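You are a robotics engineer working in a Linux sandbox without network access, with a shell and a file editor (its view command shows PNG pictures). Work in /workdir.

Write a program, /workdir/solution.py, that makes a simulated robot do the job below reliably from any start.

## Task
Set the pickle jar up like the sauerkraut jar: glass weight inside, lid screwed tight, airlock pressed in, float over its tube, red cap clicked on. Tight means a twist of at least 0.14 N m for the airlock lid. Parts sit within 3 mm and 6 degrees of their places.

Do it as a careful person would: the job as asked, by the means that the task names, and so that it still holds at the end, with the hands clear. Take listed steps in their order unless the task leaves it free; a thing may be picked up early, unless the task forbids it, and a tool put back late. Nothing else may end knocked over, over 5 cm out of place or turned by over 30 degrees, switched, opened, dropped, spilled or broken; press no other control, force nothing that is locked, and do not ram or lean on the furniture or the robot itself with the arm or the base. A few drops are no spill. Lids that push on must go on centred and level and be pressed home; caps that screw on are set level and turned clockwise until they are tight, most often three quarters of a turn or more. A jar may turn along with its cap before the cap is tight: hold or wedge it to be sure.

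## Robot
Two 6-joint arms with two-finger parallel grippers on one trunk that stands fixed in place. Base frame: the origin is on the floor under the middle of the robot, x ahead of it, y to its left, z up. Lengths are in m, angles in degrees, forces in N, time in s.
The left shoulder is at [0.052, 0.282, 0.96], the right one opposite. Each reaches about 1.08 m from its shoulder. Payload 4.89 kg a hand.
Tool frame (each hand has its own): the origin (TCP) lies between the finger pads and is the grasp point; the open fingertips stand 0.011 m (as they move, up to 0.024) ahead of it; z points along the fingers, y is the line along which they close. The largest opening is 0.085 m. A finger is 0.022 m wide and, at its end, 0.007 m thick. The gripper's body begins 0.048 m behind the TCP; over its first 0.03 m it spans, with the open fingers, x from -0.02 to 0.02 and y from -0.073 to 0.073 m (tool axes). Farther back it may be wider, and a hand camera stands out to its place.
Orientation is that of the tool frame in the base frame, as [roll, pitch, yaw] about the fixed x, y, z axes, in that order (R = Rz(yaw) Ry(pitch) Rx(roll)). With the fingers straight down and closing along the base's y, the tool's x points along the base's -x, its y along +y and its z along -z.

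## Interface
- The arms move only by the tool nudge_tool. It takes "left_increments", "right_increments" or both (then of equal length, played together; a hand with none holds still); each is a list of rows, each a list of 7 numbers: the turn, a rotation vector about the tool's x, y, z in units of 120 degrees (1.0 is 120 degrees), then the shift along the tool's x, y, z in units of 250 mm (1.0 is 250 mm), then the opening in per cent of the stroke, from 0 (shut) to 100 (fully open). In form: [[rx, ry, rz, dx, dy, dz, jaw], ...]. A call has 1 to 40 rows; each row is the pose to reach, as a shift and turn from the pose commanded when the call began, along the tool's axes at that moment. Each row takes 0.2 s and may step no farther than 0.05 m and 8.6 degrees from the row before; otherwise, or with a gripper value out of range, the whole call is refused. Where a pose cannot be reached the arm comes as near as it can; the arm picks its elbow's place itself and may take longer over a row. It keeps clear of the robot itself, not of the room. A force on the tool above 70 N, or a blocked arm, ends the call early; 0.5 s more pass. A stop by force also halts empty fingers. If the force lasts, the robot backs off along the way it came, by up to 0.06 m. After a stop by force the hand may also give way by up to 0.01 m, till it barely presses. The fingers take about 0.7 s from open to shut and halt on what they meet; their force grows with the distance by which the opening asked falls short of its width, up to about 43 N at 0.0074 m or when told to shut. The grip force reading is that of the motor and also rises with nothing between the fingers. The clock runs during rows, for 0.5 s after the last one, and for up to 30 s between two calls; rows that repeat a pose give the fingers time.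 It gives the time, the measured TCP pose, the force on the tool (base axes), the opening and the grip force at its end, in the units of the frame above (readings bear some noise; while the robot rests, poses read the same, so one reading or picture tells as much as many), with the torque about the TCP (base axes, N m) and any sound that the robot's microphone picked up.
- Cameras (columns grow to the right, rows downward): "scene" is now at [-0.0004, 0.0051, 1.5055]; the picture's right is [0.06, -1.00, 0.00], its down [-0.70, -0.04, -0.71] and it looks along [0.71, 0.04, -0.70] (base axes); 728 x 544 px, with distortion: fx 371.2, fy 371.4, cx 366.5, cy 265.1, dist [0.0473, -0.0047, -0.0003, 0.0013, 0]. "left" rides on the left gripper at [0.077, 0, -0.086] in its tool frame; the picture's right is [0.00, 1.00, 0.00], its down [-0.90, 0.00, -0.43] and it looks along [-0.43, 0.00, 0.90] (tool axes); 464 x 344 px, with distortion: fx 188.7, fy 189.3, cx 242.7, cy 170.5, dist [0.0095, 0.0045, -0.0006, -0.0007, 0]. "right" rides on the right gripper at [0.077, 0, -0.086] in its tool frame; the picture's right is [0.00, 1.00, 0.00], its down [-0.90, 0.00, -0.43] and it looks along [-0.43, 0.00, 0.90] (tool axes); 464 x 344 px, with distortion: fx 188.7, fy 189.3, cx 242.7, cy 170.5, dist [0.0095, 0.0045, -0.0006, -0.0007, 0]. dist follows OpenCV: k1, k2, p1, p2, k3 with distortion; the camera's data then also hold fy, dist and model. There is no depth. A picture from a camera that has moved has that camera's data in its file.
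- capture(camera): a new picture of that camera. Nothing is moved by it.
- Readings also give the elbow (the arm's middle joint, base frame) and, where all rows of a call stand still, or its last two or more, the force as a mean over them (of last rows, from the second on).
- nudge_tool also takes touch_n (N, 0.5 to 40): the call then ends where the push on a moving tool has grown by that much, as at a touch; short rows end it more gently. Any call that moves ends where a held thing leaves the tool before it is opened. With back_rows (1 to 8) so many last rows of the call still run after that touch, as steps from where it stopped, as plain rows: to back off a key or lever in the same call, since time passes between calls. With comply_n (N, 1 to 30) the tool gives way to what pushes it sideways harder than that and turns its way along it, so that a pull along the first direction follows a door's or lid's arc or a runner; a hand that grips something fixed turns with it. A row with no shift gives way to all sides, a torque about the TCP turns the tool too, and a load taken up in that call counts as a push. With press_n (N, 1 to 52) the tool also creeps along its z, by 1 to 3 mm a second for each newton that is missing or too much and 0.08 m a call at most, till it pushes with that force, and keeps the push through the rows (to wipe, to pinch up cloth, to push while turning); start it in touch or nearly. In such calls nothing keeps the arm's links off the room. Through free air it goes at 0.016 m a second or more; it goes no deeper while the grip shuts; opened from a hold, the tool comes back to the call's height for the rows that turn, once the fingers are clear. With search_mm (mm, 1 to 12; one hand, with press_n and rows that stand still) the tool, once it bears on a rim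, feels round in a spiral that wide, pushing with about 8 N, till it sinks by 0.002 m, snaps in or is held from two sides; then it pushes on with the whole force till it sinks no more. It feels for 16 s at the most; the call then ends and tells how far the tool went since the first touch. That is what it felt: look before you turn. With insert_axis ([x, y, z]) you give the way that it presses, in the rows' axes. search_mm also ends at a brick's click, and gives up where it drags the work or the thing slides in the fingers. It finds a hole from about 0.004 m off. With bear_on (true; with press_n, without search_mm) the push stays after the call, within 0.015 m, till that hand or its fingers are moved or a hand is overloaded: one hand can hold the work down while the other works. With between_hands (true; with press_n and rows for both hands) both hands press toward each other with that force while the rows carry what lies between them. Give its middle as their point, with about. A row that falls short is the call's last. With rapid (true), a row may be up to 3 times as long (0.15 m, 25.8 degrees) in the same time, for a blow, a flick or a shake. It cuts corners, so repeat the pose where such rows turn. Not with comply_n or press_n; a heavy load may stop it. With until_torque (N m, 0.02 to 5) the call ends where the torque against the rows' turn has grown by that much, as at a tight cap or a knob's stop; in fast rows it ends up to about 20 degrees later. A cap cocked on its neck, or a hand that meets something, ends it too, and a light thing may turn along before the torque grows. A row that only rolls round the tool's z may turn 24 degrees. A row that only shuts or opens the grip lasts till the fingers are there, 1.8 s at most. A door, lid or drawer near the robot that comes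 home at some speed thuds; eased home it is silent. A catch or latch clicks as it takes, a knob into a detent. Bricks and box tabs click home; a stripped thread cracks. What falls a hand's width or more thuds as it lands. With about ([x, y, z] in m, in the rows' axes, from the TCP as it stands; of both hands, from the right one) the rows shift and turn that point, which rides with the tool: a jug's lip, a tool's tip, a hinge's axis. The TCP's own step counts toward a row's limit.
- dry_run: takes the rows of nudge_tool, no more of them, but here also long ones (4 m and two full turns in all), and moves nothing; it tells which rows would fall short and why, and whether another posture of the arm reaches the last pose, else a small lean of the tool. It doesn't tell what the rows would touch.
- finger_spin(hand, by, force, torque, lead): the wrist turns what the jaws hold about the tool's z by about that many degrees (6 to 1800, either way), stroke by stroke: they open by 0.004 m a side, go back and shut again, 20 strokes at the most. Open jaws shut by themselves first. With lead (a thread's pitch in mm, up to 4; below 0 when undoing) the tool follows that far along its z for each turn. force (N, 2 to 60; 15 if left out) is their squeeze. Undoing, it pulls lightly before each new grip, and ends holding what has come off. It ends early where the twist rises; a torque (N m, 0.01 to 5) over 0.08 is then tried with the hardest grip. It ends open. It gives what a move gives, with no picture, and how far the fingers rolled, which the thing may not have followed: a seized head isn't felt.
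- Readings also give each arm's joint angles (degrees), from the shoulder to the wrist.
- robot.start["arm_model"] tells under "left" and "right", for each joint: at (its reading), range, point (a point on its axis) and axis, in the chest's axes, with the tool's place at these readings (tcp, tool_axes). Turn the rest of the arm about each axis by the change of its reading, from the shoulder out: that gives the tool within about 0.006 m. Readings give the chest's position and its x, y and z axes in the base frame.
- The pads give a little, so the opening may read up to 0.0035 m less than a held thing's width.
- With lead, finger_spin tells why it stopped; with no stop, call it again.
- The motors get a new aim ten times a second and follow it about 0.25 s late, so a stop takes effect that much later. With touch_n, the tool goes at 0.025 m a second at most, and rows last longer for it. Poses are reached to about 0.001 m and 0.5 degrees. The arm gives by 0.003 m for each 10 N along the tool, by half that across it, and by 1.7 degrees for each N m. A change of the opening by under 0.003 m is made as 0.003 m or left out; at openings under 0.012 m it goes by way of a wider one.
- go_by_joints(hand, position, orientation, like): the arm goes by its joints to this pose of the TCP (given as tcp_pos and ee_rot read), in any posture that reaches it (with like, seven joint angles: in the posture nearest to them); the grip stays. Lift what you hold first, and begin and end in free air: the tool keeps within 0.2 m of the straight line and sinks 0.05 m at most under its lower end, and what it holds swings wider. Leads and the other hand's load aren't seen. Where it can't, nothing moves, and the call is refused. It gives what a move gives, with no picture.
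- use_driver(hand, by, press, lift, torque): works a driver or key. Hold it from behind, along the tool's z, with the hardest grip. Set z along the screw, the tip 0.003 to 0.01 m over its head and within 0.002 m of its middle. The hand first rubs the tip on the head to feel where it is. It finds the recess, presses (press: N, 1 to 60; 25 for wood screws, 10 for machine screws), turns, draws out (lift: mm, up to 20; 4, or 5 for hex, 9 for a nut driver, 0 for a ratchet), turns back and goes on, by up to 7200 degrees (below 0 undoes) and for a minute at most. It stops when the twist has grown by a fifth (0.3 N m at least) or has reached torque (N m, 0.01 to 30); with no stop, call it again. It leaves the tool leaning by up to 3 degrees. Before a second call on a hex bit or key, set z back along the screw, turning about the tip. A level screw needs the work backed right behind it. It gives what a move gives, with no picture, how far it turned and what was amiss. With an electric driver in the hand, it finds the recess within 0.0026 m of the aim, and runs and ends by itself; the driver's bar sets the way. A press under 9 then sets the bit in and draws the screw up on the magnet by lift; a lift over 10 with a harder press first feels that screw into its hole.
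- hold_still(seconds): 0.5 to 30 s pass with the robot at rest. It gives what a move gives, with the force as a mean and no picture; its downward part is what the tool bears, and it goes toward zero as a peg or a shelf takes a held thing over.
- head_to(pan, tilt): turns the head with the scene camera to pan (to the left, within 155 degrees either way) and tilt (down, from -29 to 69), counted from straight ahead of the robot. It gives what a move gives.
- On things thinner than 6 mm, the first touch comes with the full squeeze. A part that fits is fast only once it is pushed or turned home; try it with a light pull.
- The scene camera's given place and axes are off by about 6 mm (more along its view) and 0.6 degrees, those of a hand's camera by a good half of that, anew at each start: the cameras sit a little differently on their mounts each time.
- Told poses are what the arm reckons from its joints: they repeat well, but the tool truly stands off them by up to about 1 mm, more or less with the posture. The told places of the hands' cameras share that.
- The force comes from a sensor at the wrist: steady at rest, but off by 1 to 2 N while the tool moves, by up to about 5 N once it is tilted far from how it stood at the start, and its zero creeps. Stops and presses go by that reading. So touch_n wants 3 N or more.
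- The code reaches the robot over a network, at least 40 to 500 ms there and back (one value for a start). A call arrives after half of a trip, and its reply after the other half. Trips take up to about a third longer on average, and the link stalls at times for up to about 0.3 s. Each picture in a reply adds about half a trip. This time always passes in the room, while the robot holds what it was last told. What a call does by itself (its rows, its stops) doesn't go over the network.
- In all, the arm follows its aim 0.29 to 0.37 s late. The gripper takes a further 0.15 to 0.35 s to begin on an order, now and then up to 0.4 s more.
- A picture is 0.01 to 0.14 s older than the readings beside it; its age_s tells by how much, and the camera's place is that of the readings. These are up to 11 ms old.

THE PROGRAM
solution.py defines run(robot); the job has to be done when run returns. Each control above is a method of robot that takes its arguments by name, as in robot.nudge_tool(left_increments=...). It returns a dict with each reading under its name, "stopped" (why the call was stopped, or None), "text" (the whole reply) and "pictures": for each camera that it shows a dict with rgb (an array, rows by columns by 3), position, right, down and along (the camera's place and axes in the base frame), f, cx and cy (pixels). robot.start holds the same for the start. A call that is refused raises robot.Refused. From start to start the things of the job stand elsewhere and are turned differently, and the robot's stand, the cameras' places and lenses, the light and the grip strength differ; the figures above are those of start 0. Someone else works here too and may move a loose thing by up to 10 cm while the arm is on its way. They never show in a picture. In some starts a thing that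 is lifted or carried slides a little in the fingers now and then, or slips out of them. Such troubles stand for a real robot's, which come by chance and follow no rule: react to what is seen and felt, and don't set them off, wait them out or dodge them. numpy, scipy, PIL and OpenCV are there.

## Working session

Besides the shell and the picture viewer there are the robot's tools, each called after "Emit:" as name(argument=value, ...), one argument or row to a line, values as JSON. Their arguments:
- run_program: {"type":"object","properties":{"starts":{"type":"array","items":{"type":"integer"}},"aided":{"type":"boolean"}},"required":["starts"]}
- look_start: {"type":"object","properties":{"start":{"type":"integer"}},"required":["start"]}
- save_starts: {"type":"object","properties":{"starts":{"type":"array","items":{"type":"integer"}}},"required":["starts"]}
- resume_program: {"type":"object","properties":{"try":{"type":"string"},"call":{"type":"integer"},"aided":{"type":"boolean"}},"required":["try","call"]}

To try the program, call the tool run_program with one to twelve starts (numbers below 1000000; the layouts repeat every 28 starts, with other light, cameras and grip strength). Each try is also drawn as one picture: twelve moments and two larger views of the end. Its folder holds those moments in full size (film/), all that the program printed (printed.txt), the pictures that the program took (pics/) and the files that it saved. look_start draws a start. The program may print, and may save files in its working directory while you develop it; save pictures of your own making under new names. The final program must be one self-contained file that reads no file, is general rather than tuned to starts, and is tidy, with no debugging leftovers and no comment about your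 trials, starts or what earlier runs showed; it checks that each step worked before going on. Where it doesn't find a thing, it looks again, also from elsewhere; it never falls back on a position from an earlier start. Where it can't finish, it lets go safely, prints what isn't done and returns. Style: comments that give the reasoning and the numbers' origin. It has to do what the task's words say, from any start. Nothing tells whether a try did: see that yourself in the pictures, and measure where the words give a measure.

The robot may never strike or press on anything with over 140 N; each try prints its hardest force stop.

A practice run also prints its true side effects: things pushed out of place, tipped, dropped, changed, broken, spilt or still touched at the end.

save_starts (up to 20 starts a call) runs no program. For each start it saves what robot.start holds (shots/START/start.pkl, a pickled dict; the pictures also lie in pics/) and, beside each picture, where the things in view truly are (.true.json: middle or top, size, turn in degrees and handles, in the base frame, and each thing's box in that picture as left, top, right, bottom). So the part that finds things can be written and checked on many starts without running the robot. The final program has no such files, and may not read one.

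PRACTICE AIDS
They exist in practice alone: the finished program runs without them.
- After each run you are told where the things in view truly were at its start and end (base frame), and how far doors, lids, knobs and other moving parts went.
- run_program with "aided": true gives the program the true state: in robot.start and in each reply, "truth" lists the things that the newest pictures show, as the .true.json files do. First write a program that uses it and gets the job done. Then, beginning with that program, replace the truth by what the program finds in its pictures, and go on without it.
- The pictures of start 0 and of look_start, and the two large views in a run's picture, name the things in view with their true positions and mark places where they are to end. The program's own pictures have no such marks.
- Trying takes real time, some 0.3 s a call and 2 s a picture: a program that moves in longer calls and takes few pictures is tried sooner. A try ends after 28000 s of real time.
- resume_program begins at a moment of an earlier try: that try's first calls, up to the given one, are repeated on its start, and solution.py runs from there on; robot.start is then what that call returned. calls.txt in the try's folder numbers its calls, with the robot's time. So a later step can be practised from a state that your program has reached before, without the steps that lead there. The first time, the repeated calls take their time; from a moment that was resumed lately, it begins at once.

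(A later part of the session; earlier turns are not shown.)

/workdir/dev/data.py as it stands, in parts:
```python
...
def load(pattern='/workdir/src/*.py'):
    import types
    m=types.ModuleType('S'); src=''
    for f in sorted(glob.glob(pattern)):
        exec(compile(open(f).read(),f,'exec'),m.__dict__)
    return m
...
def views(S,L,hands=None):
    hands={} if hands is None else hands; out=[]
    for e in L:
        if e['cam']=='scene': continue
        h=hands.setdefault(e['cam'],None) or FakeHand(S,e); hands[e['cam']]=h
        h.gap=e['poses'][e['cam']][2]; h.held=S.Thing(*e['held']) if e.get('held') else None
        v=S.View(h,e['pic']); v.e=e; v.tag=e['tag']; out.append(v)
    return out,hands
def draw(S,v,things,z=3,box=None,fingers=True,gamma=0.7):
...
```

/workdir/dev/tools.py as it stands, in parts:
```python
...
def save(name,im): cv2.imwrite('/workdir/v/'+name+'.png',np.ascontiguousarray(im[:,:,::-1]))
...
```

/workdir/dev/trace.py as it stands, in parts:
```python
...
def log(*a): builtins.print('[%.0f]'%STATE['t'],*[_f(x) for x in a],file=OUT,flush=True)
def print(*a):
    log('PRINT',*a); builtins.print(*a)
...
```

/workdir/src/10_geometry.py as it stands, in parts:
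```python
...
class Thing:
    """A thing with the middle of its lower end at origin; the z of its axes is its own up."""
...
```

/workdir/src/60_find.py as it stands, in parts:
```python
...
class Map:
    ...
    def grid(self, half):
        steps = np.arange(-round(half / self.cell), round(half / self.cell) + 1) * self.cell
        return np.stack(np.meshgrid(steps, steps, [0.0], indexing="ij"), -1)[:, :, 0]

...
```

```bash
cd /workdir && cat src/60_find.py src/65_table.py
```

```text
# ---------------------------------------------------------------- finding things by colour

def colours_of(rgb):
    """How far each pixel has each colour, from 0 to 1.

    Colour is taken as log red/green and log green/blue, which shadows hardly change, and as
    light, the log of green. The table serves as the white balance: it is the warmest large
    thing in view, and lies at (0.24, 0.35, 0). Measured so, the block lies at (0.30, 0.18, -0.7),
    the weight at (-0.03, 0.21, -0.1), pickles at (-0.02, 0.38, -0.4), the float at (0.53, 0.52),
    the cap at (0.91, 0.10) and airlock and lid at (0.04, 0.04). Gloss moves all towards white.
    """
    warmth = rgb[..., 0] - rgb[..., 2]
    warmth = warmth / max(np.percentile(warmth, 90), 1)
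    red, green, blue = np.moveaxis(np.log(rgb + 8), -1, 0)
    table = warmth >= min(0.8, warmth.max())
    a, b = (x - np.clip(np.median(x[table]) - usual, -0.1, 0.1) for x, usual in ((red - green, 0.24), (green - blue, 0.35)))
    light = green - np.median(green[table])
    hue, saturation = np.degrees(np.arctan2(b, a)), np.hypot(a, b) + 1e-6
    wood = ramp(warmth, 0.4, 0.6)  # floor and shelves have less than half the table's warmth
    colours = {
        "wood": wood,
        "other": 1 - wood,
        "red": ramp(hue, 25, 17) * ramp(hue, -20, -10) * ramp(saturation, 0.12, 0.25),
        "orange": ramp(hue, 18, 26) * ramp(hue, 62, 54) * ramp(saturation, 0.52, 0.66),
        "olive": ramp(hue, 62, 76) * ramp(hue, 125, 110) * ramp(b, 0.18, 0.28),
        "teal": ramp(hue, 66, 86) * ramp(saturation, 0.04, 0.09) * ramp(b, 0.34, 0.26),
        "white": ramp(saturation, 0.20, 0.10) * ramp(light, -0.7, -0.2),
        "grey": ramp(np.log(saturation), math.log(0.4), math.log(0.08)) * ramp(light, -0.7, -0.35),
        "brown": ramp(hue, 44, 35) * ramp(hue, 10, 18) * ramp(saturation, 0.62, 0.52) * ramp(light, 0.1, -0.3),
    }
    return {name: share.astype(np.float32) for name, share in colours.items()}


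# The colour that each thing shows at some heights over its lowest point.
COLOURS = {
    "stand": [("other", 0.0), ("white", 0.002)],
    "sauerkraut": [("olive", 0.05), ("white", 0.13), ("red", 0.212)],
    "jar": [("olive", 0.02), ("olive", 0.055), ("olive", 0.09)],
    "closed jar": [("olive", 0.05), ("white", 0.129), ("white", 0.129)],
    "lid": [("white", 0.016)],
    "cap": [("red", 0.010)],
    "weight": [("teal", 0.007)],
    "float": [("orange", 0.006), ("orange", 0.017), ("orange", 0.04)],
    "block": [("brown", 0.026)],
    "airlock": [("grey", 0.0175)],
}
FINDING_ORDER = [kind for kind in COLOURS if kind != "closed jar"]


def poses_on_table(kind):
    """For each way in which a thing can rest on the table, its headings, with its middle over the origin."""
    if kind != "airlock":
        headings = {"block": range(0, 90, 10), "stand": range(0, 360, 5)}.get(kind, [0])
        yield [Thing(kind, TABLE * UP, spin(heading * UP)) for heading in headings]
    if kind in ("airlock", "float"):
        lying = Thing(kind, (TABLE + SHAPES[kind][0][0]) * UP, frame(np.array([1.0, 0, 0]), UP))
        yield [lying.moved((0, 0), heading) for heading in range(0, 360, 10)]


def resting(part):
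    """A part as it comes to rest on the table."""
    pose = list(poses_on_table(part.kind))[-1 if part.lying else 0][0]
    return pose.moved(part.middle, part.heading if part.lying else 0)


def end_for_end(thing):
    """A lying part turned half round about the middle of its body."""
    _, low, high = SHAPES[thing.kind][0]
    return Thing(thing.kind, thing.origin + (low + high) * thing.axis, spin(180 * UP) @ thing.axes)


def section(thing, points):
    """How far level points are outside a thing's level section."""
    x, y, z = np.moveaxis((points - thing.origin) @ thing.axes, -1, 0)
    if thing.kind == "stand" and z.mean() > 0.001:  # of its plate, a strip 40 mm wide lies in the light
        return outside(abs(x + STAND_DEPTH - 0.02) - 0.02, abs(y) - STAND_WIDTH)
    if thing.kind in ("block", "stand"):
        half = BLOCK[:2] / 2 if thing.kind == "block" else (STAND_DEPTH, STAND_WIDTH)
        return outside(abs(x) - half[0], abs(y) - half[1])
    if thing.lying:
        return thing.distance(points)
    return np.hypot(x, y) - max([radius for radius, low, high in SHAPES[thing.kind] if low <= z.mean() <= high], default=-1)


def hull(thing):
    """Corners of a convex body round a thing."""
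    corners = [piece.corners for piece in prisms(thing)]
    if thing.kind == "stand":
        top = np.array([(STAND_TOP[0], y, STAND_TOP[1]) for y in (-STAND_WIDTH, STAND_WIDTH)])
        corners.append(thing.origin + top @ thing.axes.T)
    return np.concatenate(corners)


def within(corners, spots):
    """How far spots are inside a convex polygon whose corners run counterclockwise."""
    inward = unit(np.roll(corners, -1, 0) - corners)[:, ::-1] * [-1, 1]
    return np.min(spots[..., :2] @ inward.T - dot(corners, inward), axis=-1)


class Map:
    """A square of the table as the views show it from above."""

    def __init__(self, views, centre, half, cell):
        self.views, self.cell = views, cell
        self.colours = [colours_of(view.rgb) for view in views]
        self.spots = self.grid(half) + [*centre[:2], TABLE]

    def grid(self, half):
        steps = np.arange(-round(half / self.cell), round(half / self.cell) + 1) * self.cell
        return np.stack(np.meshgrid(steps, steps, [0.0], indexing="ij"), -1)[:, :, 0]

    def away(self, point):
        return norm(self.spots[..., :2] - point[:2])

    def layer(self, colour, level, things):
        """At a height over each spot: the sum of the colour over the views, and how many views see there."""
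        amount = seen = 0
        for view, colours in zip(self.views, self.colours):
            pixels = view.pixels(self.spots + level * UP)
            free = sample(view.past([hull(thing) for thing in things]), pixels)
            amount, seen = amount + free * sample(colours[colour], pixels), seen + free
        return amount, seen

    def table(self):
        """The corners of the table top: the hull of what two views or more see as wood."""
        amount, seen = self.layer("wood", 0.0, [])
        wood = cv2.morphologyEx((amount > 0.5 * seen + 0.6).astype(np.uint8), cv2.MORPH_OPEN, np.ones((7, 7)))
        if not wood.any():
            raise Trouble("the table can't be seen")
        corners = self.spots[wood > 0][:, :2].astype(np.float32)
        return cv2.convexHull(corners)[:, 0]

    def scores(self, pose, layers):
        """For the pose over each spot: how much more of its colour lies within it than round it."""
        around, parts = self.grid(0.26 if pose.kind == "stand" else 0.06), []
        for level, *images in layers:
            away = section(pose, around + (TABLE + level) * UP)
            if away.min() < 0:
                means = []
                for mask in (away < -0.001, (away > 0.003) & (away < 0.012)):
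                    amount, seen = (cv2.filter2D(image, -1, mask / mask.sum(), borderType=cv2.BORDER_CONSTANT) for image in images)
                    means.append(amount / (seen + 0.2))  # what is hardly seen counts less
                parts.append(means[0] - means[1])
        return np.mean(parts, 0)

    def candidates(self, kind, things, likely, known):
        """The likeliest poses of a thing by its colour, each with its score; its known pose is one of them."""
        layers, found = [(level, *self.layer(colour, level, things)) for colour, level in COLOURS[kind]], []
        for poses in poses_on_table(kind):
            scores = [self.scores(pose, layers) for pose in poses]
            best, score = np.argmax(scores, 0), np.max(scores, 0) * likely
            if known and known.lying == poses[0].lying:
                found.append((score[self.away(known.middle) < 0.008].max(initial=0), known))
            for _ in range(3):
                at = np.unravel_index(np.argmax(score), score.shape)
                thing = poses[best[at]].moved(self.spots[at])
                turns = (0, 30, 60) if kind == "block" else (0,)  # its shadow blurs the block's heading
                found += [(score[at], thing.moved(thing.middle, turn)) for turn in turns]
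                score[self.away(self.spots[at]) < 0.03] = 0
        least = max(0.1, 0.5 * max(score for score, _ in found))
        return [(score, thing) for score, thing in found if score > least]

    def locate(self, kind, last, things, likely):
        """A thing and what sits on it, where colour and outline agree best with the views; [] if nowhere.

        last lists them as they were last seen, if they were; likely weighs the map's spots. Colour
        score and edge support add up to over 0.9 for opaque things and to about 0.6 at the least
        for those of glass, and stay well under that at wrong places.
        """
        known, best, most = last[0] if last else None, [], 0.0
        shape = "closed jar" if any(part.kind == "lid" for part in last[1:]) else kind
        for score, pose in self.candidates(shape, things, likely, known):
            for option in (pose, end_for_end(pose)) if pose.lying else (pose,):
                group = [Thing(kind, option.origin, option.axes)] + [part.moved(option.origin) for part in last[1:]]
                for error in (0.003,) if pose is known else (0.007, 0.003):
                    guess = table_guess(group, error)
                    fit(self.views, [guess], things)
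                merit = score + guess.support
                if merit < (0.5 if kind in ("jar", "airlock", "sauerkraut") else 0.75):
                    continue
                if known and norm(group[0].middle - known.middle) < 0.03:  # most often nothing has moved
                    merit += 0.12 + 0.015 * dot(group[0].axis, known.axis) + 0.02 * (pose is known)
                if merit > most:
                    best, most = group, merit
                    self.merit = score, guess.support
        return best


def shows(views, part):
    """Whether a part is at its place on the jar: edges and colour give over 0.6 then, else under 0.5."""
    chart, (colour, level) = Map(views, part.origin, 0.04, 0.002), COLOURS[part.kind][-1]
    level += part.origin[2] - TABLE
    amount, seen = chart.layer(colour, level, [])
    inside = section(part, chart.spots + level * UP) < -0.002
    guess = Guess([Thing(part.kind, part.origin)], freedom(0.0015 * np.eye(3)))
    fit(views, [guess])
    return guess.support + 0.4 * amount[inside].sum() / (seen[inside].sum() + 1) > 0.55


# ---------------------------------------------------------------- keeping track of the table

PARK = np.array([0.42, -0.42, 1.12])  # of the right hand: out of the other's way
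# Where the right hand looks from in a survey: x, y, yaw, tilt and opening. Between them, these
# views and their mirror images see behind the jars and the stand; the different openings show
# the fingers at different places, which ties the camera's mount down.
SURVEY = [(0.54, -0.17, 0, 12, 0.085), (0.72, -0.20, 0, 26, 0.03), (0.84, -0.16, 70, 10, 0.06)]
SURVEY_MIDDLE = 0.08  # the y of the mirror between them
SURVEY_HEIGHT = 1.11  # 0.1 m over the tallest thing, the leaflet's stand


class Table:
    """What stands where, and the looks that keep this up to date."""

    def __init__(self, robot):
        self.robot = robot
        self.hands = {side: Hand(robot, side) for side in MIRROR}
        self.things = {}
        self.seated = []  # the parts that are on the jar
        self.doubtful = None  # the part that may have slipped into its seat or out of it
        self.corners = None
        self.surveys = 0

    def around(self, *but):
        """For each hand, the things in its way."""
        things = [thing for kind, thing in self.things.items() if kind not in but]
        return {side: things + [Thing("idle hand", PARK * MIRROR[other])]
                for side, other in (("left", "right"), ("right", "left"))}

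    def group(self, kind):
        """A thing as last seen, with all that sits on it."""
        return [self.things[part] for part in [kind, *(self.seated if kind == "jar" else ())] if part in self.things]

    def in_seat(self, kind):
        return Thing(kind, self.things["jar"].origin + SEATS[kind] * UP)

    def seat(self, kind):
        """Notes that a part is on the jar. The weight is then hidden and in nobody's way."""
        self.seated.append(kind)
        self.things.pop(kind, None)
        if kind != "weight":
            self.things[kind] = self.in_seat(kind)

    def doubt(self, kind):
        """Leaves it to the next survey to find out whether a part is on the jar."""
        self.doubtful = kind
        if kind in self.seated:
            self.seated.remove(kind)
            self.things.pop(kind, None)

    def park(self, hand):
        if norm(hand.p - PARK * MIRROR[hand.side]) > 0.01:
            hand.travel(PARK * MIRROR[hand.side], attitude(0, 0), list(self.things.values()))

    def turn_to(self, side):
        """One hand works at a time; the other is parked."""
        self.park(self.hands["left" if side == "right" else "right"])
        return self.hands[side]

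    def likely(self, chart, kind):
        """How likely a thing is to be at each spot: on the table, and the parts within reach and near the jar."""
        weights = ramp(within(self.corners, chart.spots), -0.05, -0.02)
        if kind in SEATS:
            reach = np.min([chart.away(ARM_BASE * mirror) for mirror in MIRROR.values()], axis=0)
            weights = weights * ramp(reach, 1.2, 1.0)
            if "jar" in self.things:
                weights = weights * ramp(chart.away(self.things["jar"].origin), 0.7, 0.35)
        return weights

    def survey(self):
        """Looks over the table with both hands and finds everything; what is missed is sought from other places."""
        views = []
        for _ in range(2):
            shift = np.array([(0.0, 0.0), (-0.06, 0.07), (-0.03, -0.07)][self.surveys % 3])
            self.surveys += 1
            for side, mirror in MIRROR.items():
                hand = self.turn_to(side)
                for x, y, yaw, tilt, hand.opening in SURVEY:
                    p = np.array([x + shift[0], y + shift[1], SURVEY_HEIGHT]) * mirror + [0, SURVEY_MIDDLE, 0]
                    hand.travel(p, attitude(mirror[1] * yaw, tilt), self.around()[side])
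                    views.append(hand.look())
            if self.find_all(views):
                return

    def find_all(self, views):
        """Finds the things from the large to the small, as those hide these. Tells whether all were there."""
        mounts = [hand.calibration for hand in self.hands.values()]
        fit(views, mounts)
        chart = Map(views, (0.8, 0.2), 0.6, 0.004)  # all that the arms reach
        self.corners = chart.table()
        groups, complete = [], True
        for kind in FINDING_ORDER:
            if kind == self.doubtful and "jar" in self.things and shows(views, self.in_seat(kind)):
                self.seat(kind)
                self.doubtful = None
            if kind in self.seated:
                continue
            found = chart.locate(kind, self.group(kind), sum(groups, []), self.likely(chart, kind))
            self.note("survey", kind, found and chart.merit)
            self.things.update({thing.kind: thing for thing in found})
            if found:
                groups.append(found)
            else:
                complete = False
                self.things.pop(kind if kind in SEATS else None, None)
        # Things seen from several sides tell the rest about how the cameras sit.
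        fit(views, mounts + [table_guess(group, 0.002) for group in groups])
        return complete

    def look_at(self, hand, kind):
        """Finds a thing anew from where the hand is or, failing that, from well over it. Gives the view."""
        view = hand.look()
        if not self.find_again(view, kind):
            spot, base = self.things[kind].middle, ARM_BASE * MIRROR[hand.side]
            outward = unit((spot - base) * [1, 1, 0])
            R = attitude(math.degrees(math.atan2(outward[1], outward[0])), 12)
            places = [np.append((spot - back * outward)[:2], SURVEY_HEIGHT - 0.05) for back in (0.06, 0.12, 0.18, 0.24)]
            p = next((p for p in places if in_range(joints_for(hand.side, p, R))), places[-1])
            hand.travel(p, R, self.around()[hand.side])
            view = hand.look()
            if not self.find_again(view, kind):
                raise Trouble(f"the {kind} is not where it was")
        return view

    def has_moved(self, hand, kind):
        """Looks at a thing, and tells whether it is so far from its last place that plans must be made anew."""
        last = self.things[kind]
        self.look_at(hand, kind)
        return norm(self.things[kind].origin - last.origin) > 0.006 or angle_between(self.things[kind].axis, last.axis) > 6

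    def find_again(self, view, kind):
        """Seeks a thing within 0.14 m of its last place: someone may have moved it by 0.1 m."""
        last, hand = self.group(kind), view.hand
        others = [thing for thing in self.things.values() if thing not in last]
        if hand.held:
            self.check_grip(view)
            others.append(hand.part)
        chart = Map([view], last[0].middle, 0.14, 0.002)
        found = chart.locate(kind, last, others, self.likely(chart, kind))
        self.things.update({thing.kind: thing for thing in found})
        self.note("look", kind, found and chart.merit)
        return bool(found)

    def check_grip(self, view):
        """Corrects the held part's place in the fingers, by much only where the picture clearly shows a slide."""
        held = view.hand.held
        stayed, slid = (grip_guess(Thing(held.kind, held.origin, held.axes), error) for error in (0.0004, 0.003))
        for guess in (stayed, slid):
            fit([view], [guess])
        if slid.support > stayed.support + 0.1:
            view.hand.held = slid.things[0]
        elif held.kind != "airlock":  # too clear to be placed better than by where it was taken
            view.hand.held = stayed.things[0]
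        self.note("grip", held.kind, stayed.support, slid.support, slid.amounts)

    def free_spots(self, thing):
        """Up to four spots to lay a part down: with room round them, close by and well within reach."""
        steps = np.arange(-0.3, 0.31, 0.02)
        spots = self.things["jar"].origin + np.stack(np.meshgrid(steps, steps, [0.017]), -1).reshape(-1, 3)
        spots = spots[within(self.corners, spots) > 0.08]
        clear = np.min([other.distance(spots) for other in self.things.values() if other.kind != thing.kind], axis=0)
        rank = -3 * np.minimum(clear, 0.11) + 0.5 * norm(spots - thing.middle) + 3 * np.maximum(spots[:, 0] - 0.8, 0)
        chosen = []
        for i in np.argsort(rank):
            if clear[i] > 0.06 and all(norm(spots[i] - spot) > 0.08 for spot in chosen):
                chosen.append(spots[i])
        return chosen[:4]

    def note(self, *a):
        pass
```

```bash
cd /workdir && cat src/70_job.py; cat dev/trace.py
```

```text
# ---------------------------------------------------------------- the job

DEAR = 2.6  # a transfer that costs more is too cramped; the part is laid down elsewhere first


def probes(spacing):
    """Level offsets on a hexagonal net, from the middle outward."""
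    net = [spacing * np.array([i + j / 2, j * math.sqrt(3) / 2, 0]) for i in range(-3, 4) for j in range(-3, 4)
           if abs(i + j) <= 3]
    return sorted(net, key=lambda d: (round(norm(d) / spacing, 1), math.atan2(d[1], d[0])))


class Job(Table):
    """The steps of the work. Each may be called again after a Trouble, and goes on from where things are."""

    # ---- taking and laying down

    def take(self, kind, choose):
        """Picks a part up with the grip that choose() gives; None if it gives none."""
        for _ in range(5):
            grip = choose()
            if grip is None:
                return None
            hand = self.turn_to(grip.side)
            hand.opening = grip.opening
            hand.travel(grip.p + LOOK_HEIGHT * UP, grip.R, self.around()[grip.side])
            if self.has_moved(hand, kind):
                continue
            if self.close_on(hand, self.things[kind], *grip.onto(self.things[kind]), grip.width, LOOK_HEIGHT):
                del self.things[kind]
                hand.line(hand.p + 0.03 * UP, step=0.008)
                return hand
        raise Trouble(f"the {kind} can't be caught")

    def close_on(self, hand, part, p, R, width, height):
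        """Goes down from a height over a part and grips it. Comes back up empty if it isn't there."""
        opening = hand.opening
        hand.travel(p + height * UP, R, self.around()[hand.side])
        if not hand.lower(p + 0.002 * UP, R):
            hand.settle(p, R)
            hand.jaws(0)
            if abs(hand.gap - width) < 0.003:
                hand.held, hand.width, hand.source = part.seen_from(hand.p, hand.R), hand.gap, (hand.p, hand.R)
                hand.held.origin[1] -= hand.held.middle[1]  # the fingers centre it between them
                return True
            hand.jaws(opening)
        self.note("missed", part.kind, hand.p - p)
        hand.line(p + height * UP, R)
        return False

    def lay_down(self, hand, p, R):
        """Sets the held part on the table at a tool pose."""
        kind = hand.held.kind
        hand.travel(p + 0.03 * UP, R, self.around()[hand.side])
        if not hand.lower(p - 0.012 * UP, R):
            raise Trouble(f"the {kind} did not meet the table")
        self.things[kind] = resting(hand.part)
        hand.let_go()

    def fetch(self, kind):
        """Takes a part so that it can be seated, after laying it down elsewhere if need be."""
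        def to_seat():
            grip = best_transfer(self.things[kind], self.things["jar"], self.around(kind))
            return grip if grip and (grip.cost < DEAR or moves) else None

        for needed in ("jar", kind):
            if needed not in self.things:
                raise Trouble(f"the {needed} can't be found")
        for moves in range(3):
            hand = self.take(kind, to_seat)
            if hand:
                return hand
            self.move(kind)
        raise Trouble(f"the {kind} can't be taken so that it reaches the jar")

    def move(self, kind):
        """Lays a part down at a free spot, turned so that it can be taken well."""
        chosen = []

        def to_move():
            thing, around = self.things[kind], self.around(kind)
            options = [grip for side in MIRROR for grip in grips(thing, side, around[side], False)]
            for grip in sorted(options, key=lambda option: option.cost)[:3]:
                there = best_move(grip, self.free_spots(thing), self.things["jar"], around)[0]
                if there:
                    chosen[:] = grip.onto(there)
                    return grip
            raise Trouble(f"there is no way to get at the {kind}")

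        hand = self.take(kind, to_move)
        self.lay_down(hand, *chosen)
        self.look_at(hand, kind)

    def free_hands(self):
        """Puts back what a hand still carries, lets go of what rests already, and parks the hands."""
        for hand in self.hands.values():
            if not hand.holds:
                hand.held = None
            elif hand.held.kind in self.things:
                hand.relieve()
                hand.let_go()
            else:
                hand.line(hand.p + 0.02 * UP)
                self.lay_down(hand, *hand.source)
        for hand in self.hands.values():
            self.park(hand)

    # ---- seating

    def bring(self, hand):
        """Brings the held part close over its rim on the jar. Gives the tool's pose for each height of the part."""
        kind = hand.held.kind
        for _ in range(5):
            around = self.around()[hand.side]
            costs = seat_costs(hand.held, hand.side, self.things["jar"], around)
            if np.isinf(costs.min()):
                raise Trouble(f"the {kind} can't reach the jar as it is held")
            heading = HEADINGS[np.argmin(costs)]

            def pose(level, offset=0.0):
                return seat_pose(hand.held, self.things["jar"].origin + level * UP + offset, heading)

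            hand.travel(*pose(RIMS[kind] + HOVER), around)
            if not self.has_moved(hand, "jar"):
                hand.travel(*pose(RIMS[kind] + HOVER), self.around()[hand.side])
                hand.tare()
                if hand.lower(*pose(RIMS[kind] + 0.004)):
                    hand.line(*pose(RIMS[kind] + HOVER))
                    continue
                return pose
        raise Trouble(f"the {kind} won't line up with the jar")

    def sink(self, hand, spacing):
        """Lowers the held part into its seat; where it lands on the rim, it tries close by.

        Lifting between the tries, rather than rubbing, keeps the jar from being dragged along.
        """
        kind = hand.held.kind
        pose = self.bring(hand)
        for offset in probes(spacing):
            hand.settle(*pose(RIMS[kind] + 0.003, offset))
            touched = hand.lower(*pose(SEATS[kind] - 0.006, offset))
            level = hand.part.origin[2] - TABLE
            self.note("probe", kind, offset, level)
            if level < RIMS[kind] - 0.004:
                if not touched or level > SEATS[kind] + 0.009:
                    raise Trouble(f"the {kind} does not rest in its seat")
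                return self.seat(kind)
        raise Trouble(f"the {kind} finds no way in")

    def confirm(self, hand, kind):
        """Looks whether a part that was let go is in its seat."""
        if not shows([self.look_at(hand, "jar")], self.in_seat(kind)):
            raise Trouble(f"the {kind} is not seen in its seat")

    def put_weight(self):
        if "weight" not in self.seated:
            hand = self.fetch("weight")
            self.sink(hand, 0.003)
            hand.let_go()
            self.confirm(hand, "weight")

    def put_lid(self):
        if "lid" not in self.seated:
            hand = self.fetch("lid")
            self.sink(hand, 0.0015)
            self.things["lid"].origin[2] = hand.part.origin[2]
            hand.let_go(0.04)
            self.confirm(hand, "lid")
        self.screw_lid()

    def grip_lid(self):
        """Takes the lid on the jar by its rim. Gives the hand and how far it can turn from there."""
        for _ in range(5):
            side, tilt, first, last = best_stroke(self.things["lid"], self.around())
            hand = self.turn_to(side)
            hand.opening = FULLY_OPEN
            p, R = upright_grips(self.things["lid"], tilt, first)
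            hand.travel(p + 0.04 * UP, R, self.around()[side])
            if self.has_moved(hand, "jar"):
                continue
            hand.tare()
            lid = self.things["lid"]
            if self.close_on(hand, lid, *upright_grips(lid, tilt, first), HOLDS["lid"][0], 0.04):
                return hand, first - last
        raise Trouble("the lid on the jar can't be caught")

    def screw_lid(self):
        """Turns the lid clockwise, stroke by stroke, until it resists with well over 0.14 N m.

        The thread runs with 0.04 N m and gets tight after about a turn and a quarter. Bearing
        down with 12 N wedges the jar on the table against about 0.3 N m; beyond that it turns
        along, which spares the thread. The twist is read at rest after each piece of a stroke,
        as a stop by torque would take it off before it could be read.
        """
        turned_by, push, twists = 0.0, 12.0, [0.0]
        while turned_by < 900:
            hand, sweep = self.grip_lid()
            centre, tight = hand.part.origin, False
            while sweep > 5 and not tight:
                angles = np.arange(5.0, min(sweep, 60 if turned_by < 350 else 20) + 1, 5.0)
                turns = spin(-angles[:, None] * UP)
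                hand.follow(centre + turns @ (hand.p - centre), turns @ hand.R,
                            press_n=push, insert_axis=(-UP @ hand.R).tolist())
                turned_by, sweep = turned_by + angles[-1], sweep - angles[-1]
                twists.append(hand.twist(centre))
                tight = twists[-1] > 0.22 or min(twists[-2:]) > 0.18  # the reading is good to 0.03 N m
                if min(twists[-2:]) > 0.10:  # the jar turns along too soon: wedge it harder
                    push = min(push + 4, 24)
                self.note("turn", turned_by, twists[-1], hand.push, hand.part.origin[2] - TABLE)
            hand.relieve()
            for thing in self.group("jar"):  # the jar has followed the fingers
                thing.origin[:2] = hand.part.origin[:2]
            self.things["lid"].origin[2] = max(TABLE + SEATS["lid"], hand.part.origin[2])
            hand.let_go(0.04)
            if tight:
                return
        raise Trouble("the lid does not get tight")

    def press_pose(self, kind, opening):
        """The hand and tool pose that set the fingertips best on a seated part's top."""
        top, options = self.things[kind].origin + self.things[kind].length * UP, []
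        for side, around in self.around().items():
            others, stack = split_stack(self.things["jar"], around)
            parked = norm(self.hands[side].p - PARK * MIRROR[side]) < 0.01
            for tilt in (0, 12, -12, 24, -24):
                R = attitude(HEADINGS, tilt)
                p = top - R @ [PAD * np.sign(tilt), 0, fingertip(opening)]  # the tips' lowest edge
                costs = pose_costs(side, p, R, opening, others, (-0.003, 0.03), stack) + abs(tilt) / 20 + 0.5 * parked
                options.append((costs.min(), side, p[np.argmin(costs)], R[np.argmin(costs)]))
        cost, side, p, R = min(options, key=lambda option: option[0])
        if np.isinf(cost):
            raise Trouble(f"there is no room to press the {kind} home")
        return self.turn_to(side), p, R

    def press_home(self, kind, opening):
        """Presses on a part's top with the fingertips; push fits take 45 N at the most."""
        for _ in range(5):
            hand, p, R = self.press_pose(kind, opening)
            hand.opening, p = opening, p - self.things["jar"].origin
            hand.travel(self.things["jar"].origin + p + 0.03 * UP, R, self.around()[hand.side])
            if not self.has_moved(hand, "jar"):
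                break
        else:
            raise Trouble("the jar keeps moving")
        p = self.things["jar"].origin + p
        hand.travel(p + 0.03 * UP, R, self.around()[hand.side])
        hand.tare()
        touched = hand.lower(p - 0.004 * UP, R) and hand.p[2] < p[2] + 0.010
        reached = hand.press(48) if touched else 0.0
        home = abs(hand.p[2] - p[2]) < 0.003
        self.note("pressed", kind, touched, reached, hand.snapped, hand.p[2] - p[2])
        hand.line(p + 0.03 * UP)
        if not (touched and (hand.snapped or (reached > 48 and home))):
            raise Trouble(f"the {kind} does not go home")
        return hand

    def click_in(self, kind, spacing, force, opening):
        """Seats a push fit and presses it: as held with up to force, and then with the fingertips if need be."""
        snapped = False
        if kind not in self.seated:
            hand = self.fetch(kind)
            self.sink(hand, spacing)
            self.note("press", hand.press(force), hand.snapped)
            snapped = hand.snapped
            hand.let_go(0.04)
        if not snapped:
            hand = self.press_home(kind, opening)
        self.confirm(hand, kind)

    def put_airlock(self):
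        self.click_in("airlock", 0.002, 45, 0.026)  # so opened, the tips stand on its rim

    def put_float(self):
        if "float" not in self.seated:
            hand = self.fetch("float")
            pose = self.bring(hand)
            hand.settle(*pose(RIMS["float"] + 0.003))
            if hand.lower(*pose(FLOAT_DROP)):
                if hand.part.origin[2] - TABLE < RIMS["float"] - 0.01:  # its closed end has met the tube
                    hand.line(*pose(RIMS["float"] + HOVER))
                    self.lay_down(hand, *hand.source)
                    if self.things["float"].lying:
                        self.things["float"] = end_for_end(self.things["float"])
                raise Trouble("the float does not pass over the tube")
            self.seat("float")
            hand.let_go(0.04)
            self.confirm(hand, "float")

    def put_cap(self):
        self.click_in("cap", 0.0011, 14, 0.0)  # the pads slide on the cap from about 28 N

    def carry_out(self, kind, step):
        """Tries a step up to five times, each time after freeing the hands and a new survey."""
        for attempt in range(5):
            try:
                if attempt:
                    self.free_hands()
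                    self.doubt(kind)
                if attempt or not self.things:
                    self.survey()
                step()
                self.doubtful = None
                return True
            except (Trouble, self.robot.Refused) as trouble:
                print(f"Setting the {kind}: {trouble}.")
        return False


def run(robot):
    job = Job(robot)
    steps = [("weight", job.put_weight, "glass weight inside"), ("lid", job.put_lid, "lid screwed tight"),
             ("airlock", job.put_airlock, "airlock pressed in"), ("float", job.put_float, "float over its tube"),
             ("cap", job.put_cap, "red cap clicked on")]
    while steps and job.carry_out(*steps[0][:2]):
        del steps[0]
    for _ in range(2):
        try:
            job.free_hands()
            break
        except (Trouble, robot.Refused) as trouble:
            print(f"Clearing the hands: {trouble}.")
    print("Not done: " + ", ".join(words for _, _, words in steps) + "." if steps else "The pickle jar is set up.")


# ---- development wrapper: logs pictures, beliefs and (if given) the truth; never steers
import pickle,traceback,builtins,time
np.set_printoptions(precision=4,suppress=True,linewidth=200)
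NAMES={'pickle jar':'jar','glass weight':'weight','airlock lid':'lid','airlock':'airlock','airlock float':'float','airlock cap':'cap','drying block':'block','sauerkraut jar':'sauerkraut','chew tower leaflet':'stand'}
LOG=[]; OUT=open('out.txt','w'); STATE={'t':0,'T':{}}
def _f(x):
    if isinstance(x,(float,np.floating)): return '%.4g'%x
    if isinstance(x,(tuple,list,np.ndarray)): return '('+' '.join(_f(y) for y in x)+')'
    return str(x)
def log(*a): builtins.print('[%.0f]'%STATE['t'],*[_f(x) for x in a],file=OUT,flush=True)
def print(*a):
    log('PRINT',*a); builtins.print(*a)
Table.note=lambda s,*a: log(*a)
class Spy:
    def __init__(s,r): s.r=r; s.Refused=r.Refused; s.start=dict(r.start)
    def __getattr__(s,n):
        def f(**k):
            rep=getattr(s.r,n)(**k)
            if n!='capture':
                STATE['t']=rep['t']
                t=' ; '.join(l for l in rep['text'].split('\n') if l.startswith(('heard','stopped')) and 'asked' not in l)
                if t: log('EVENT',t[:160])
            else:
                job=STATE['job']; cam=k['camera']; h=job.hands[cam]; STATE['T']={NAMES[t['name']]:t for t in rep.get('truth') or [] if t['name'] in NAMES}; STATE.setdefault('A',{}).update(STATE['T'])
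                LOG.append(dict(tag='%.0f'%STATE['t'],cam=cam,pic=rep['pictures'][cam],truth=rep.get('truth'),poses={s:(h.p.copy(),h.R.copy(),h.gap) for s,h in job.hands.items()},mount=(h.mount.origin.copy(),h.mount.axes.copy()),
                    held=(h.held.kind,h.held.origin.copy(),h.held.axes.copy()) if h.held else None,things={k:(t.origin.copy(),t.axes.copy()) for k,t in job.things.items()},seated=list(job.seated)))
            return rep
        return f
def _err(th,T):
    t=T.get(th.kind)
    return None if t is None else ((th.middle-t['centre'])*1e3).round(1)
def _wrap(cls,name,after):
    g=getattr(cls,name)
    def f(self,*a):
        pre={k:t.middle for k,t in self.things.items()}; r=g(self,*a); after(self,r,pre,*a); return r
    setattr(cls,name,f)
def _again(job,r,pre,view,kind):
    LOG[-1]['tag']+=' at '+kind; th=job.things[kind]; d=norm(th.middle-pre[kind]); e=_err(th,STATE['T'])
    if e is not None: log('  ERR',kind+'+'*(len(job.group(kind))>1),e[:2],'BIG' if norm(e[:2])>3 else '')
    if d>0.008: log('  MOVED',kind,d)
    h=view.hand
    if h.held and h.held.kind in STATE['T']:
        e=_err(h.part,STATE['T']); tl=STATE['T'][h.held.kind]['tilt']; log('  HELD',h.held.kind,e,'tilt',tl,angle_between(h.part.axis,UP),'BIG' if norm(e)>2.5 else '')
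_wrap(Table,'find_again',_again)
def _all(job,r,pre,views):
    if STATE.get('A'): log('SURVEY',r,*['%s %.1f'%(k,norm(_err(t,STATE['A'])[:2])) for k,t in job.things.items() if k in STATE['A'] and k!='stand'])
    else: log('SURVEY',r)
_wrap(Table,'find_all',_all)
_wrap(Job,'close_on',lambda job,r,pre,hand,part,p,R,w,h: r and log('gripped',part.kind,hand.side,'tilt %.0f'%tilt_for(hand.held),'w',w))
_wrap(Job,'lay_down',lambda job,r,pre,hand,p,R: log('LAID'))
_init=Job.__init__
def _new(self,robot): _init(self,robot); STATE['job']=self
Job.__init__=_new
_run=run
def run(robot):
    try: _run(Spy(robot))
    except Exception: print('CRASH',traceback.format_exc()[-900:])
    log('END cpu %.0f'%time.process_time())
    pickle.dump(LOG,open('log.pkl','wb'))
```

```bash
cd /workdir && cat dev/data.py dev/tools.py dev/brief.py; ls dev runs | head -100
```

```text
import pickle,glob,sys,numpy as np
sys.path.insert(0,'/workdir/dev')
from tools import *
def survey(i):
    f=[g for g in glob.glob(f'/workdir/runs/*_start{i}/log.pkl') if g.split('/')[-2][:3] in('009','010','011','012')][0]
    return pickle.load(open(f,'rb'))
def alltruth(i):
    T=truth(i)
    for e in survey(i):
        for t in e['truth'] or []: T[t['name']]=t
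    return T
def load(pattern='/workdir/src/*.py'):
    import types
    m=types.ModuleType('S'); src=''
    for f in sorted(glob.glob(pattern)):
        exec(compile(open(f).read(),f,'exec'),m.__dict__)
    return m
NAMES={'pickle jar':'jar','glass weight':'weight','airlock lid':'lid','airlock':'airlock','airlock float':'float','airlock cap':'cap','drying block':'block','sauerkraut jar':'sauerkraut','chew tower leaflet':'stand'}
def thing_of(S,t):
    k=NAMES[t['name']]; c=np.array(t['centre']); yaw=t['yaw']; Rz=S.spin([0,0,yaw])
    if k=='stand': return S.Thing(k,[c[0],c[1],0.74],S.spin([0,0,yaw-90]))
    if k=='airlock' and t['tilt']>60:
        ax=-Rz[:,0]; c[2]=0.7575
        return S.Thing(k,c-0.043*ax,S.frame(ax,S.UP))
    return S.Thing(k,[c[0],c[1],t['foot_top_z'][0]],Rz)
def world(S,i):
    T=alltruth(i); W={NAMES[n]:thing_of(S,t) for n,t in T.items() if n in NAMES}
    if 'stand' not in W:
        s=W['sauerkraut']; W['stand']=S.Thing('stand',s.origin+[-0.109,0.56,0])
    return W
def logs(pat='02[01]'):
    for f in sorted(glob.glob(f'/workdir/runs/{pat}_start*/log.pkl')):
        yield f.split('/')[-2],pickle.load(open(f,'rb'))
def tr(e): return {NAMES[t['name']]:t for t in e['truth'] or [] if t['name'] in NAMES}
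class FakeHand:
    def __init__(s,S,e):
        p,R,s.gap=e['poses'][e['cam']]; s.side=e['cam']; s.held=None
        s.told_mount=S.camera_of(e['pic']).seen_from(p,R); s.mount=S.Thing('camera',s.told_mount.origin,s.told_mount.axes)
def views(S,L,hands=None):
    hands={} if hands is None else hands; out=[]
    for e in L:
        if e['cam']=='scene': continue
        h=hands.setdefault(e['cam'],None) or FakeHand(S,e); hands[e['cam']]=h
        h.gap=e['poses'][e['cam']][2]; h.held=S.Thing(*e['held']) if e.get('held') else None
        v=S.View(h,e['pic']); v.e=e; v.tag=e['tag']; out.append(v)
    return out,hands
def draw(S,v,things,z=3,box=None,fingers=True,gamma=0.7):
    g=cv2.resize(((v.lens['rgb']/255.)**gamma*255).astype(np.uint8),None,fx=z,fy=z,interpolation=cv2.INTER_CUBIC)
    segs=[p.edges(v.camera.origin) for t in things for p in S.prisms(t)]
    if fingers: segs.append([v.p+q@v.R.T for q in S.finger_edges(v.gap)])
    for a,b in segs:
        for p,q in zip(a,b):
            n=max(1,int(np.linalg.norm(v.pixels(p)-v.pixels(q))/2.5))
            for t in (np.arange(n)+.5)/n:
                x,y=((v.pixels(p+t*(q-p))+.5)*z-.5).round().astype(int)
                if 0<=x<g.shape[1] and 0<=y<g.shape[0]: g[y:y+2,x:x+2]=(0,255,255)
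    if box is not None:
        c,w,h=box; x,y=(np.array(c)*z).astype(int); x=int(np.clip(x-w//2,0,g.shape[1]-w)); y=int(np.clip(y-h//2,0,g.shape[0]-h)); g=g[y:y+h,x:x+w]
    return g
def true_things(S,v):
    "upright, not held things of a view, at their true places"
    out={}
    for k,t in tr(v.e).items():
        if k=='stand' or t['tilt']>1 or (v.e.get('held') and v.e['held'][0]==k): continue
        c=t['centre']; out[k]=S.Thing(k,[c[0],c[1],t['foot_top_z'][0]],S.spin([0,0,t['yaw']]))
    return out
def calib_truth(S,V,hand,kinds=('lid','cap','block','float')):
    "fit the mount to true things"
    g=S.mount_guess(hand); V=[v for v in V if v.hand is hand]
    for reach,blurs in ((8,(4,3,2,1.5)),(4,(1.5,1,1)),(3,(1,.7,.7,.7))):
        terms=[]
        for v in V:
            T=true_things(S,v); held=[S.Thing(*v.e['held']).carried(v.p,v.R)] if v.e.get('held') else []
            for k in kinds:
                if k in T and not(k=='float' and T[k].origin[2]>0.75):
                    for o in S.Guess([T[k]],[]).outlines(v,[t for q,t in T.items() if q!=k]+held,reach):
                        o.weights=o.weights*min(1,20/max(o.weights.sum(),1)); terms.append((o,g.slopes(o)))
        step=np.zeros(6)
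        for b in blurs:
            N,p=np.eye(6)*.3,-g.amounts*.3
            for o,J in terms:
                s=o.matches(J@step,b); s*=(o.weights/(s.sum(1)+.25))[:,None]; N=N+J.T@(J*s.sum(1)[:,None]); p=p+J.T@(s*o.offsets).sum(1)
            step=np.linalg.solve(N,p)
        g.move(step)
    g.cov=np.linalg.inv(N); return g
def survey2(i):
    f=glob.glob(f'/workdir/runs/02[234]_start{i+28}/log.pkl'); return pickle.load(open(f[0],'rb')) if f else None
def job_at(S,run,n=-1):
    "a Job with the beliefs of a log entry"
    L=pickle.load(open(glob.glob(f'/workdir/runs/{run}/log.pkl')[0],'rb')); e=L[n]
    J=S.Job.__new__(S.Job); J.things={q:S.Thing(q,*v) for q,v in e['things'].items()}; J.seated=list(e['seated'])
    sk=J.things['sauerkraut'].origin; A=J.things['stand'].axes
    J.corners=np.array([(sk+A@[x,y,0])[:2] for x,y in ((-.41,-.12),(.35,-.12),(.35,1),(-.41,1))])
    return J,L
import pickle,json,numpy as np,cv2
np.set_printoptions(precision=4,suppress=True,linewidth=200)
def start(i): return pickle.load(open(f'/workdir/shots/{i}/start.pkl','rb'))
def truth(i):
    th={}
    for c in ('scene','left','right'):
        for t in json.load(open(f'/workdir/shots/{i}/pics/000_{c}.true.json'))['things']: th[t['name']]=t
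    return th
def proj(pic,P):
    q=(np.asarray(P)-pic['position'])@np.array([pic['right'],pic['down'],pic['along']]).T
    z=np.maximum(q[...,2],1e-3);x=q[...,0]/z;y=q[...,1]/z
    k1,k2,p1,p2,k3=pic['dist'];r=np.minimum(x*x+y*y,4);g=1+r*(k1+r*(k2+r*k3))
    return np.stack([pic['f']*(x*g+2*p1*x*y+p2*(r+2*x*x))+pic['cx'],pic['fy']*(y*g+p1*(r+2*y*y)+2*p2*x*y)+pic['cy']],-1)
def ortho(pic,z,x0,x1,y0,y1,res):
    X,Y=np.meshgrid(np.arange(x1,x0,-res),np.arange(y1,y0,-res),indexing='ij')
    uv=proj(pic,np.stack([X,Y,0*X+z],-1)).astype(np.float32)
    return cv2.remap(pic['rgb'],uv[...,0],uv[...,1],cv2.INTER_LINEAR)
def grid(ims,cols):
    h=max(i.shape[0] for i in ims); w=max(i.shape[1] for i in ims)
    ims=[cv2.copyMakeBorder(i,0,h-i.shape[0],0,w-i.shape[1],0) for i in ims]
    while len(ims)%cols: ims.append(np.zeros_like(ims[0]))
    return np.vstack([np.hstack(ims[k:k+cols]) for k in range(0,len(ims),cols)])
def save(name,im): cv2.imwrite('/workdir/v/'+name+'.png',np.ascontiguousarray(im[:,:,::-1]))
def zoom(pic,c,half,n=460,up=(0,0,1),pts=None):
    "virtual camera looking at c; the window is +-half m at c"
    c=np.array(c,float);a=c-pic['position'];a/=np.linalg.norm(a)
    up=np.array(up,float)
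    if abs(a@up)>0.98: up=np.array([1.,0,0])
    r=np.cross(a,up);r/=np.linalg.norm(r);d=np.cross(a,r)
    g=(np.arange(n)-(n-1)/2)/(n/2)*half
    P=c+g[None,:,None]*r+g[:,None,None]*d
    uv=proj(pic,P).astype(np.float32)
    im=cv2.remap(pic['rgb'],uv[...,0],uv[...,1],cv2.INTER_CUBIC)
    if pts is not None:
        v=np.asarray(pts).reshape(-1,3)-pic['position'];v=v*(np.linalg.norm(c-pic['position'])/(v@a))[:,None]
        for x,y in zip(v@r,v@d):
            x=int(round(x/half*n/2+(n-1)/2));y=int(round(y/half*n/2+(n-1)/2))
            if 0<=x<n and 0<=y<n: im[y:y+2,x:x+2]=(0,255,255)
    return im
import sys,glob,re
for d in sorted(glob.glob(f'/workdir/runs/{sys.argv[1]}_*'),key=lambda d:int(d.split('start')[1])):
    try: L=[re.sub(r'\s+',' ',l.strip()) for l in open(d+'/out.txt')]
    except OSError: continue
    W=[l.split()+['']*3 for l in L]; turns=[w[2:] for w in W if w[1]=='turn']; out=[]
    if turns: out.append('lid %s tw %.2f'%(turns[-1][0],float(turns[-1][1])))
    for k in('weight','lid','airlock','cap'):
        n=sum(w[1:3]==['probe',k] for w in W)
        if n>1: out.append(f'{k}x{n}')
    for l,w in zip(L,W):
        if w[1] in('turn','probe','gripped','grip','press','SURVEY') or (w[1] in('ERR','HELD') and 'BIG' not in l) or (w[1] in('look','survey') and '()' not in l) or 'heard: snap' in l or (w[1]=='pressed' and w[5]=='True'): continue
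        out.append(l.replace('PRINT ','').replace('The pickle jar is set up.','OK')[:150])
    print(d.split('_')[-1],' | '.join(out)[:int(sys.argv[2]) if len(sys.argv)>2 else 700])
dev:
aided.py
base.py
brief.py
data.py
e1.py
e2.py
e3.py
e4.py
e5.py
e6.py
e7.py
e8.py
e9.py
exp.py
fixed.py
meas.py
survey.py
survey2.py
t_close.py
t_fallen.py
t_find.py
t_held.py
t_look.py
t_plan.py
t_relay.py
t_rims.py
t_sits.py
t_stem.py
tools.py
trace.py

runs:
003_start0
004_start0
005_start0
006_start0
007_start0
008_start0
009_start9
010_start0
010_start1
010_start10
010_start11
010_start12
010_start2
010_start3
010_start4
010_start5
010_start6
010_start7
010_start8
011_start13
011_start14
011_start15
011_start16
011_start17
011_start18
011_start19
011_start20
011_start21
011_start22
011_start23
011_start24
012_start25
012_start26
012_start27
013_start0
014_start0
015_start0
016_start12
017_start12
018_start12
019_start15
020_start13
020_start15
020_start20
020_start22
020_start6
020_start7
021_start1
021_start10
021_start14
021_start17
021_start18
021_start19
021_start2
021_start20
021_start23
021_start24
021_start4
021_start9
022_start28
022_start29
022_start30
022_start31
022_start32
022_start33
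022_start34
022_start35
```

```bash
cd /workdir && cat > /tmp/a.py <<'E'
import sys; sys.path.insert(0,'/workdir/dev')
from data import *
S=load()
ims=[]
for run in ('026_start61','026_start67'):
    L=pickle.load(open(f'/workdir/runs/{run}/log.pkl','rb'))
    print(run,[ (i,e['tag']) for i,e in enumerate(L)][12:30])
    t=334 if '61' in run else 364
    i=[k for k,e in enumerate(L) if int(e['tag'].split()[0])<=t][-1]
    e=L[i]; V,H=views(S,[e]); v=V[0]; v.hand.mount=S.Thing('camera',*e['mount'])
    jar=S.Thing('jar',*e['things']['jar']); a=S.Thing('airlock',jar.origin+0.129*S.UP)
    print(e['tag'],v.p,v.R[:,2],v.gap)
    ims.append(draw(S,v,[a],z=2)); ims.append(draw(S,v,[],z=2,fingers=False))
save('a',grid(ims,2))
E
python3 /tmp/a.py; grep -v turn runs/026_start61/out.txt | sed -n 25,80p
```

```text
026_start61 [(12, '178 at jar'), (13, '233 at jar'), (14, '277 at airlock'), (15, '306 at jar'), (16, '334 at jar'), (17, '349'), (18, '355'), (19, '363'), (20, '373'), (21, '380'), (22, '387'), (23, '407 at jar'), (24, '442'), (25, '448'), (26, '456'), (27, '466'), (28, '472'), (29, '480')]
334 at jar [0.7703 0.0038 0.955 ] [ 0.8121  0.2979 -0.5014] 0.0432
026_start67 [(12, '186 at jar'), (13, '243 at jar'), (14, '248 at jar'), (15, '308 at airlock'), (16, '336 at jar'), (17, '364 at jar'), (18, '378'), (19, '385'), (20, '394'), (21, '405'), (22, '412'), (23, '420'), (24, '445 at jar'), (25, '483'), (26, '490'), (27, '498'), (28, '508'), (29, '515')]
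364 at jar [ 0.6857 -0.0352  0.9506] [ 0.8336 -0.4853 -0.2639] 0.0437
[143] look jar (0.3911 0.4839)
[143]   ERR jar (0.1 0.8) 
[143]   HELD lid (0.3 0.4 -0.6) tilt 0 0.4001 
[154] probe lid (0 0 0) 0.1168
[159] look jar (0.4371 0.6525)
[159]   ERR jar+ (0.1 1.2) 
[178] look jar (0.3662 0.6827)
[178]   ERR jar+ (-0.1 2.9) 
[192] gripped lid right tilt 0 w 0.074
[233] look jar (0.3812 0.4876)
[233]   ERR jar+ (0.4 2.3) 
[244] gripped lid right tilt 0 w 0.074
[277] look airlock (0.4578 0.3629)
[277]   ERR airlock (-0.9 2.1) 
[291] gripped airlock right tilt 60 w 0.035
[306] grip airlock 0.3412 0.3617 (0.3432 0.02997 -0.3184 0.4581)
[306] look jar (0.3326 0.4916)
[306]   ERR jar+ (-1.2 1.3) 
[306]   HELD airlock (-0.6 0.8 0.4) tilt 0 0.1318 
[319] probe airlock (0 0 0) 0.1293
[326] EVENT heard: snap
[330] press 33.4 True
[334] look jar (0.2833 0.3736)
[334]   ERR jar+ (-0.7 0.6) 
[334] PRINT Setting the airlock: the airlock is not seen in its seat.
[387] survey stand (0.5549 0.6284)
[387] survey sauerkraut (0.4257 0.5117)
[387] survey jar (0.6059 0.4534)
[387] survey cap (0.9156 0.6673)
[387] survey float (0.4375 0.5441)
[387] survey block (0.6195 0.612)
[387] SURVEY True sauerkraut 1.5 jar 0.9 cap 1.4 float 1.0 block 1.1 lid 0.9 airlock 0.9
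[407] look jar (0.4653 0.36)
[407]   ERR jar+ (-0.2 0.6) 
[430] EVENT stopped in row 3 (left hand): the held thing left the tool; the commanded pose is now the measured one
[430] PRINT Setting the airlock: stopped in row 3 (left hand): the held thing left the tool; the commanded pose is now the measured one.
[480] survey stand (0.5313 0.6303)
[480] survey sauerkraut (0.3877 0.5394)
[480] survey jar (0.6067 0.4827)
[480] survey cap (0.8676 0.6637)
[480] survey float (0.4374 0.576)
[480] survey block (0.4576 0.5745)
[480] SURVEY True sauerkraut 1.0 jar 0.4 cap 1.1 float 0.6 block 0.6 lid 0.4 airlock 0.3
[502] look jar (0.4651 0.3539)
[502]   ERR jar+ (-0.3 0.9) 
[508] pressed airlock False 0 False -0.001609
[510] PRINT Setting the airlock: the airlock does not go home.
[559] survey stand (0.5636 0.6481)
[559] survey sauerkraut (0.4213 0.5317)
[559] survey jar (0.617 0.4528)
[559] survey cap (0.9051 0.6761)
[559] survey float (0.4874 0.5621)
[559] survey block (0.5268 0.5502)
[559] SURVEY True sauerkraut 0.9 jar 0.5 cap 1.5 float 0.9 block 0.6 lid 0.5 airlock 0.6
[581] look jar (0.4677 0.3696)
[581]   ERR jar+ (-0.2 0.9) 
```

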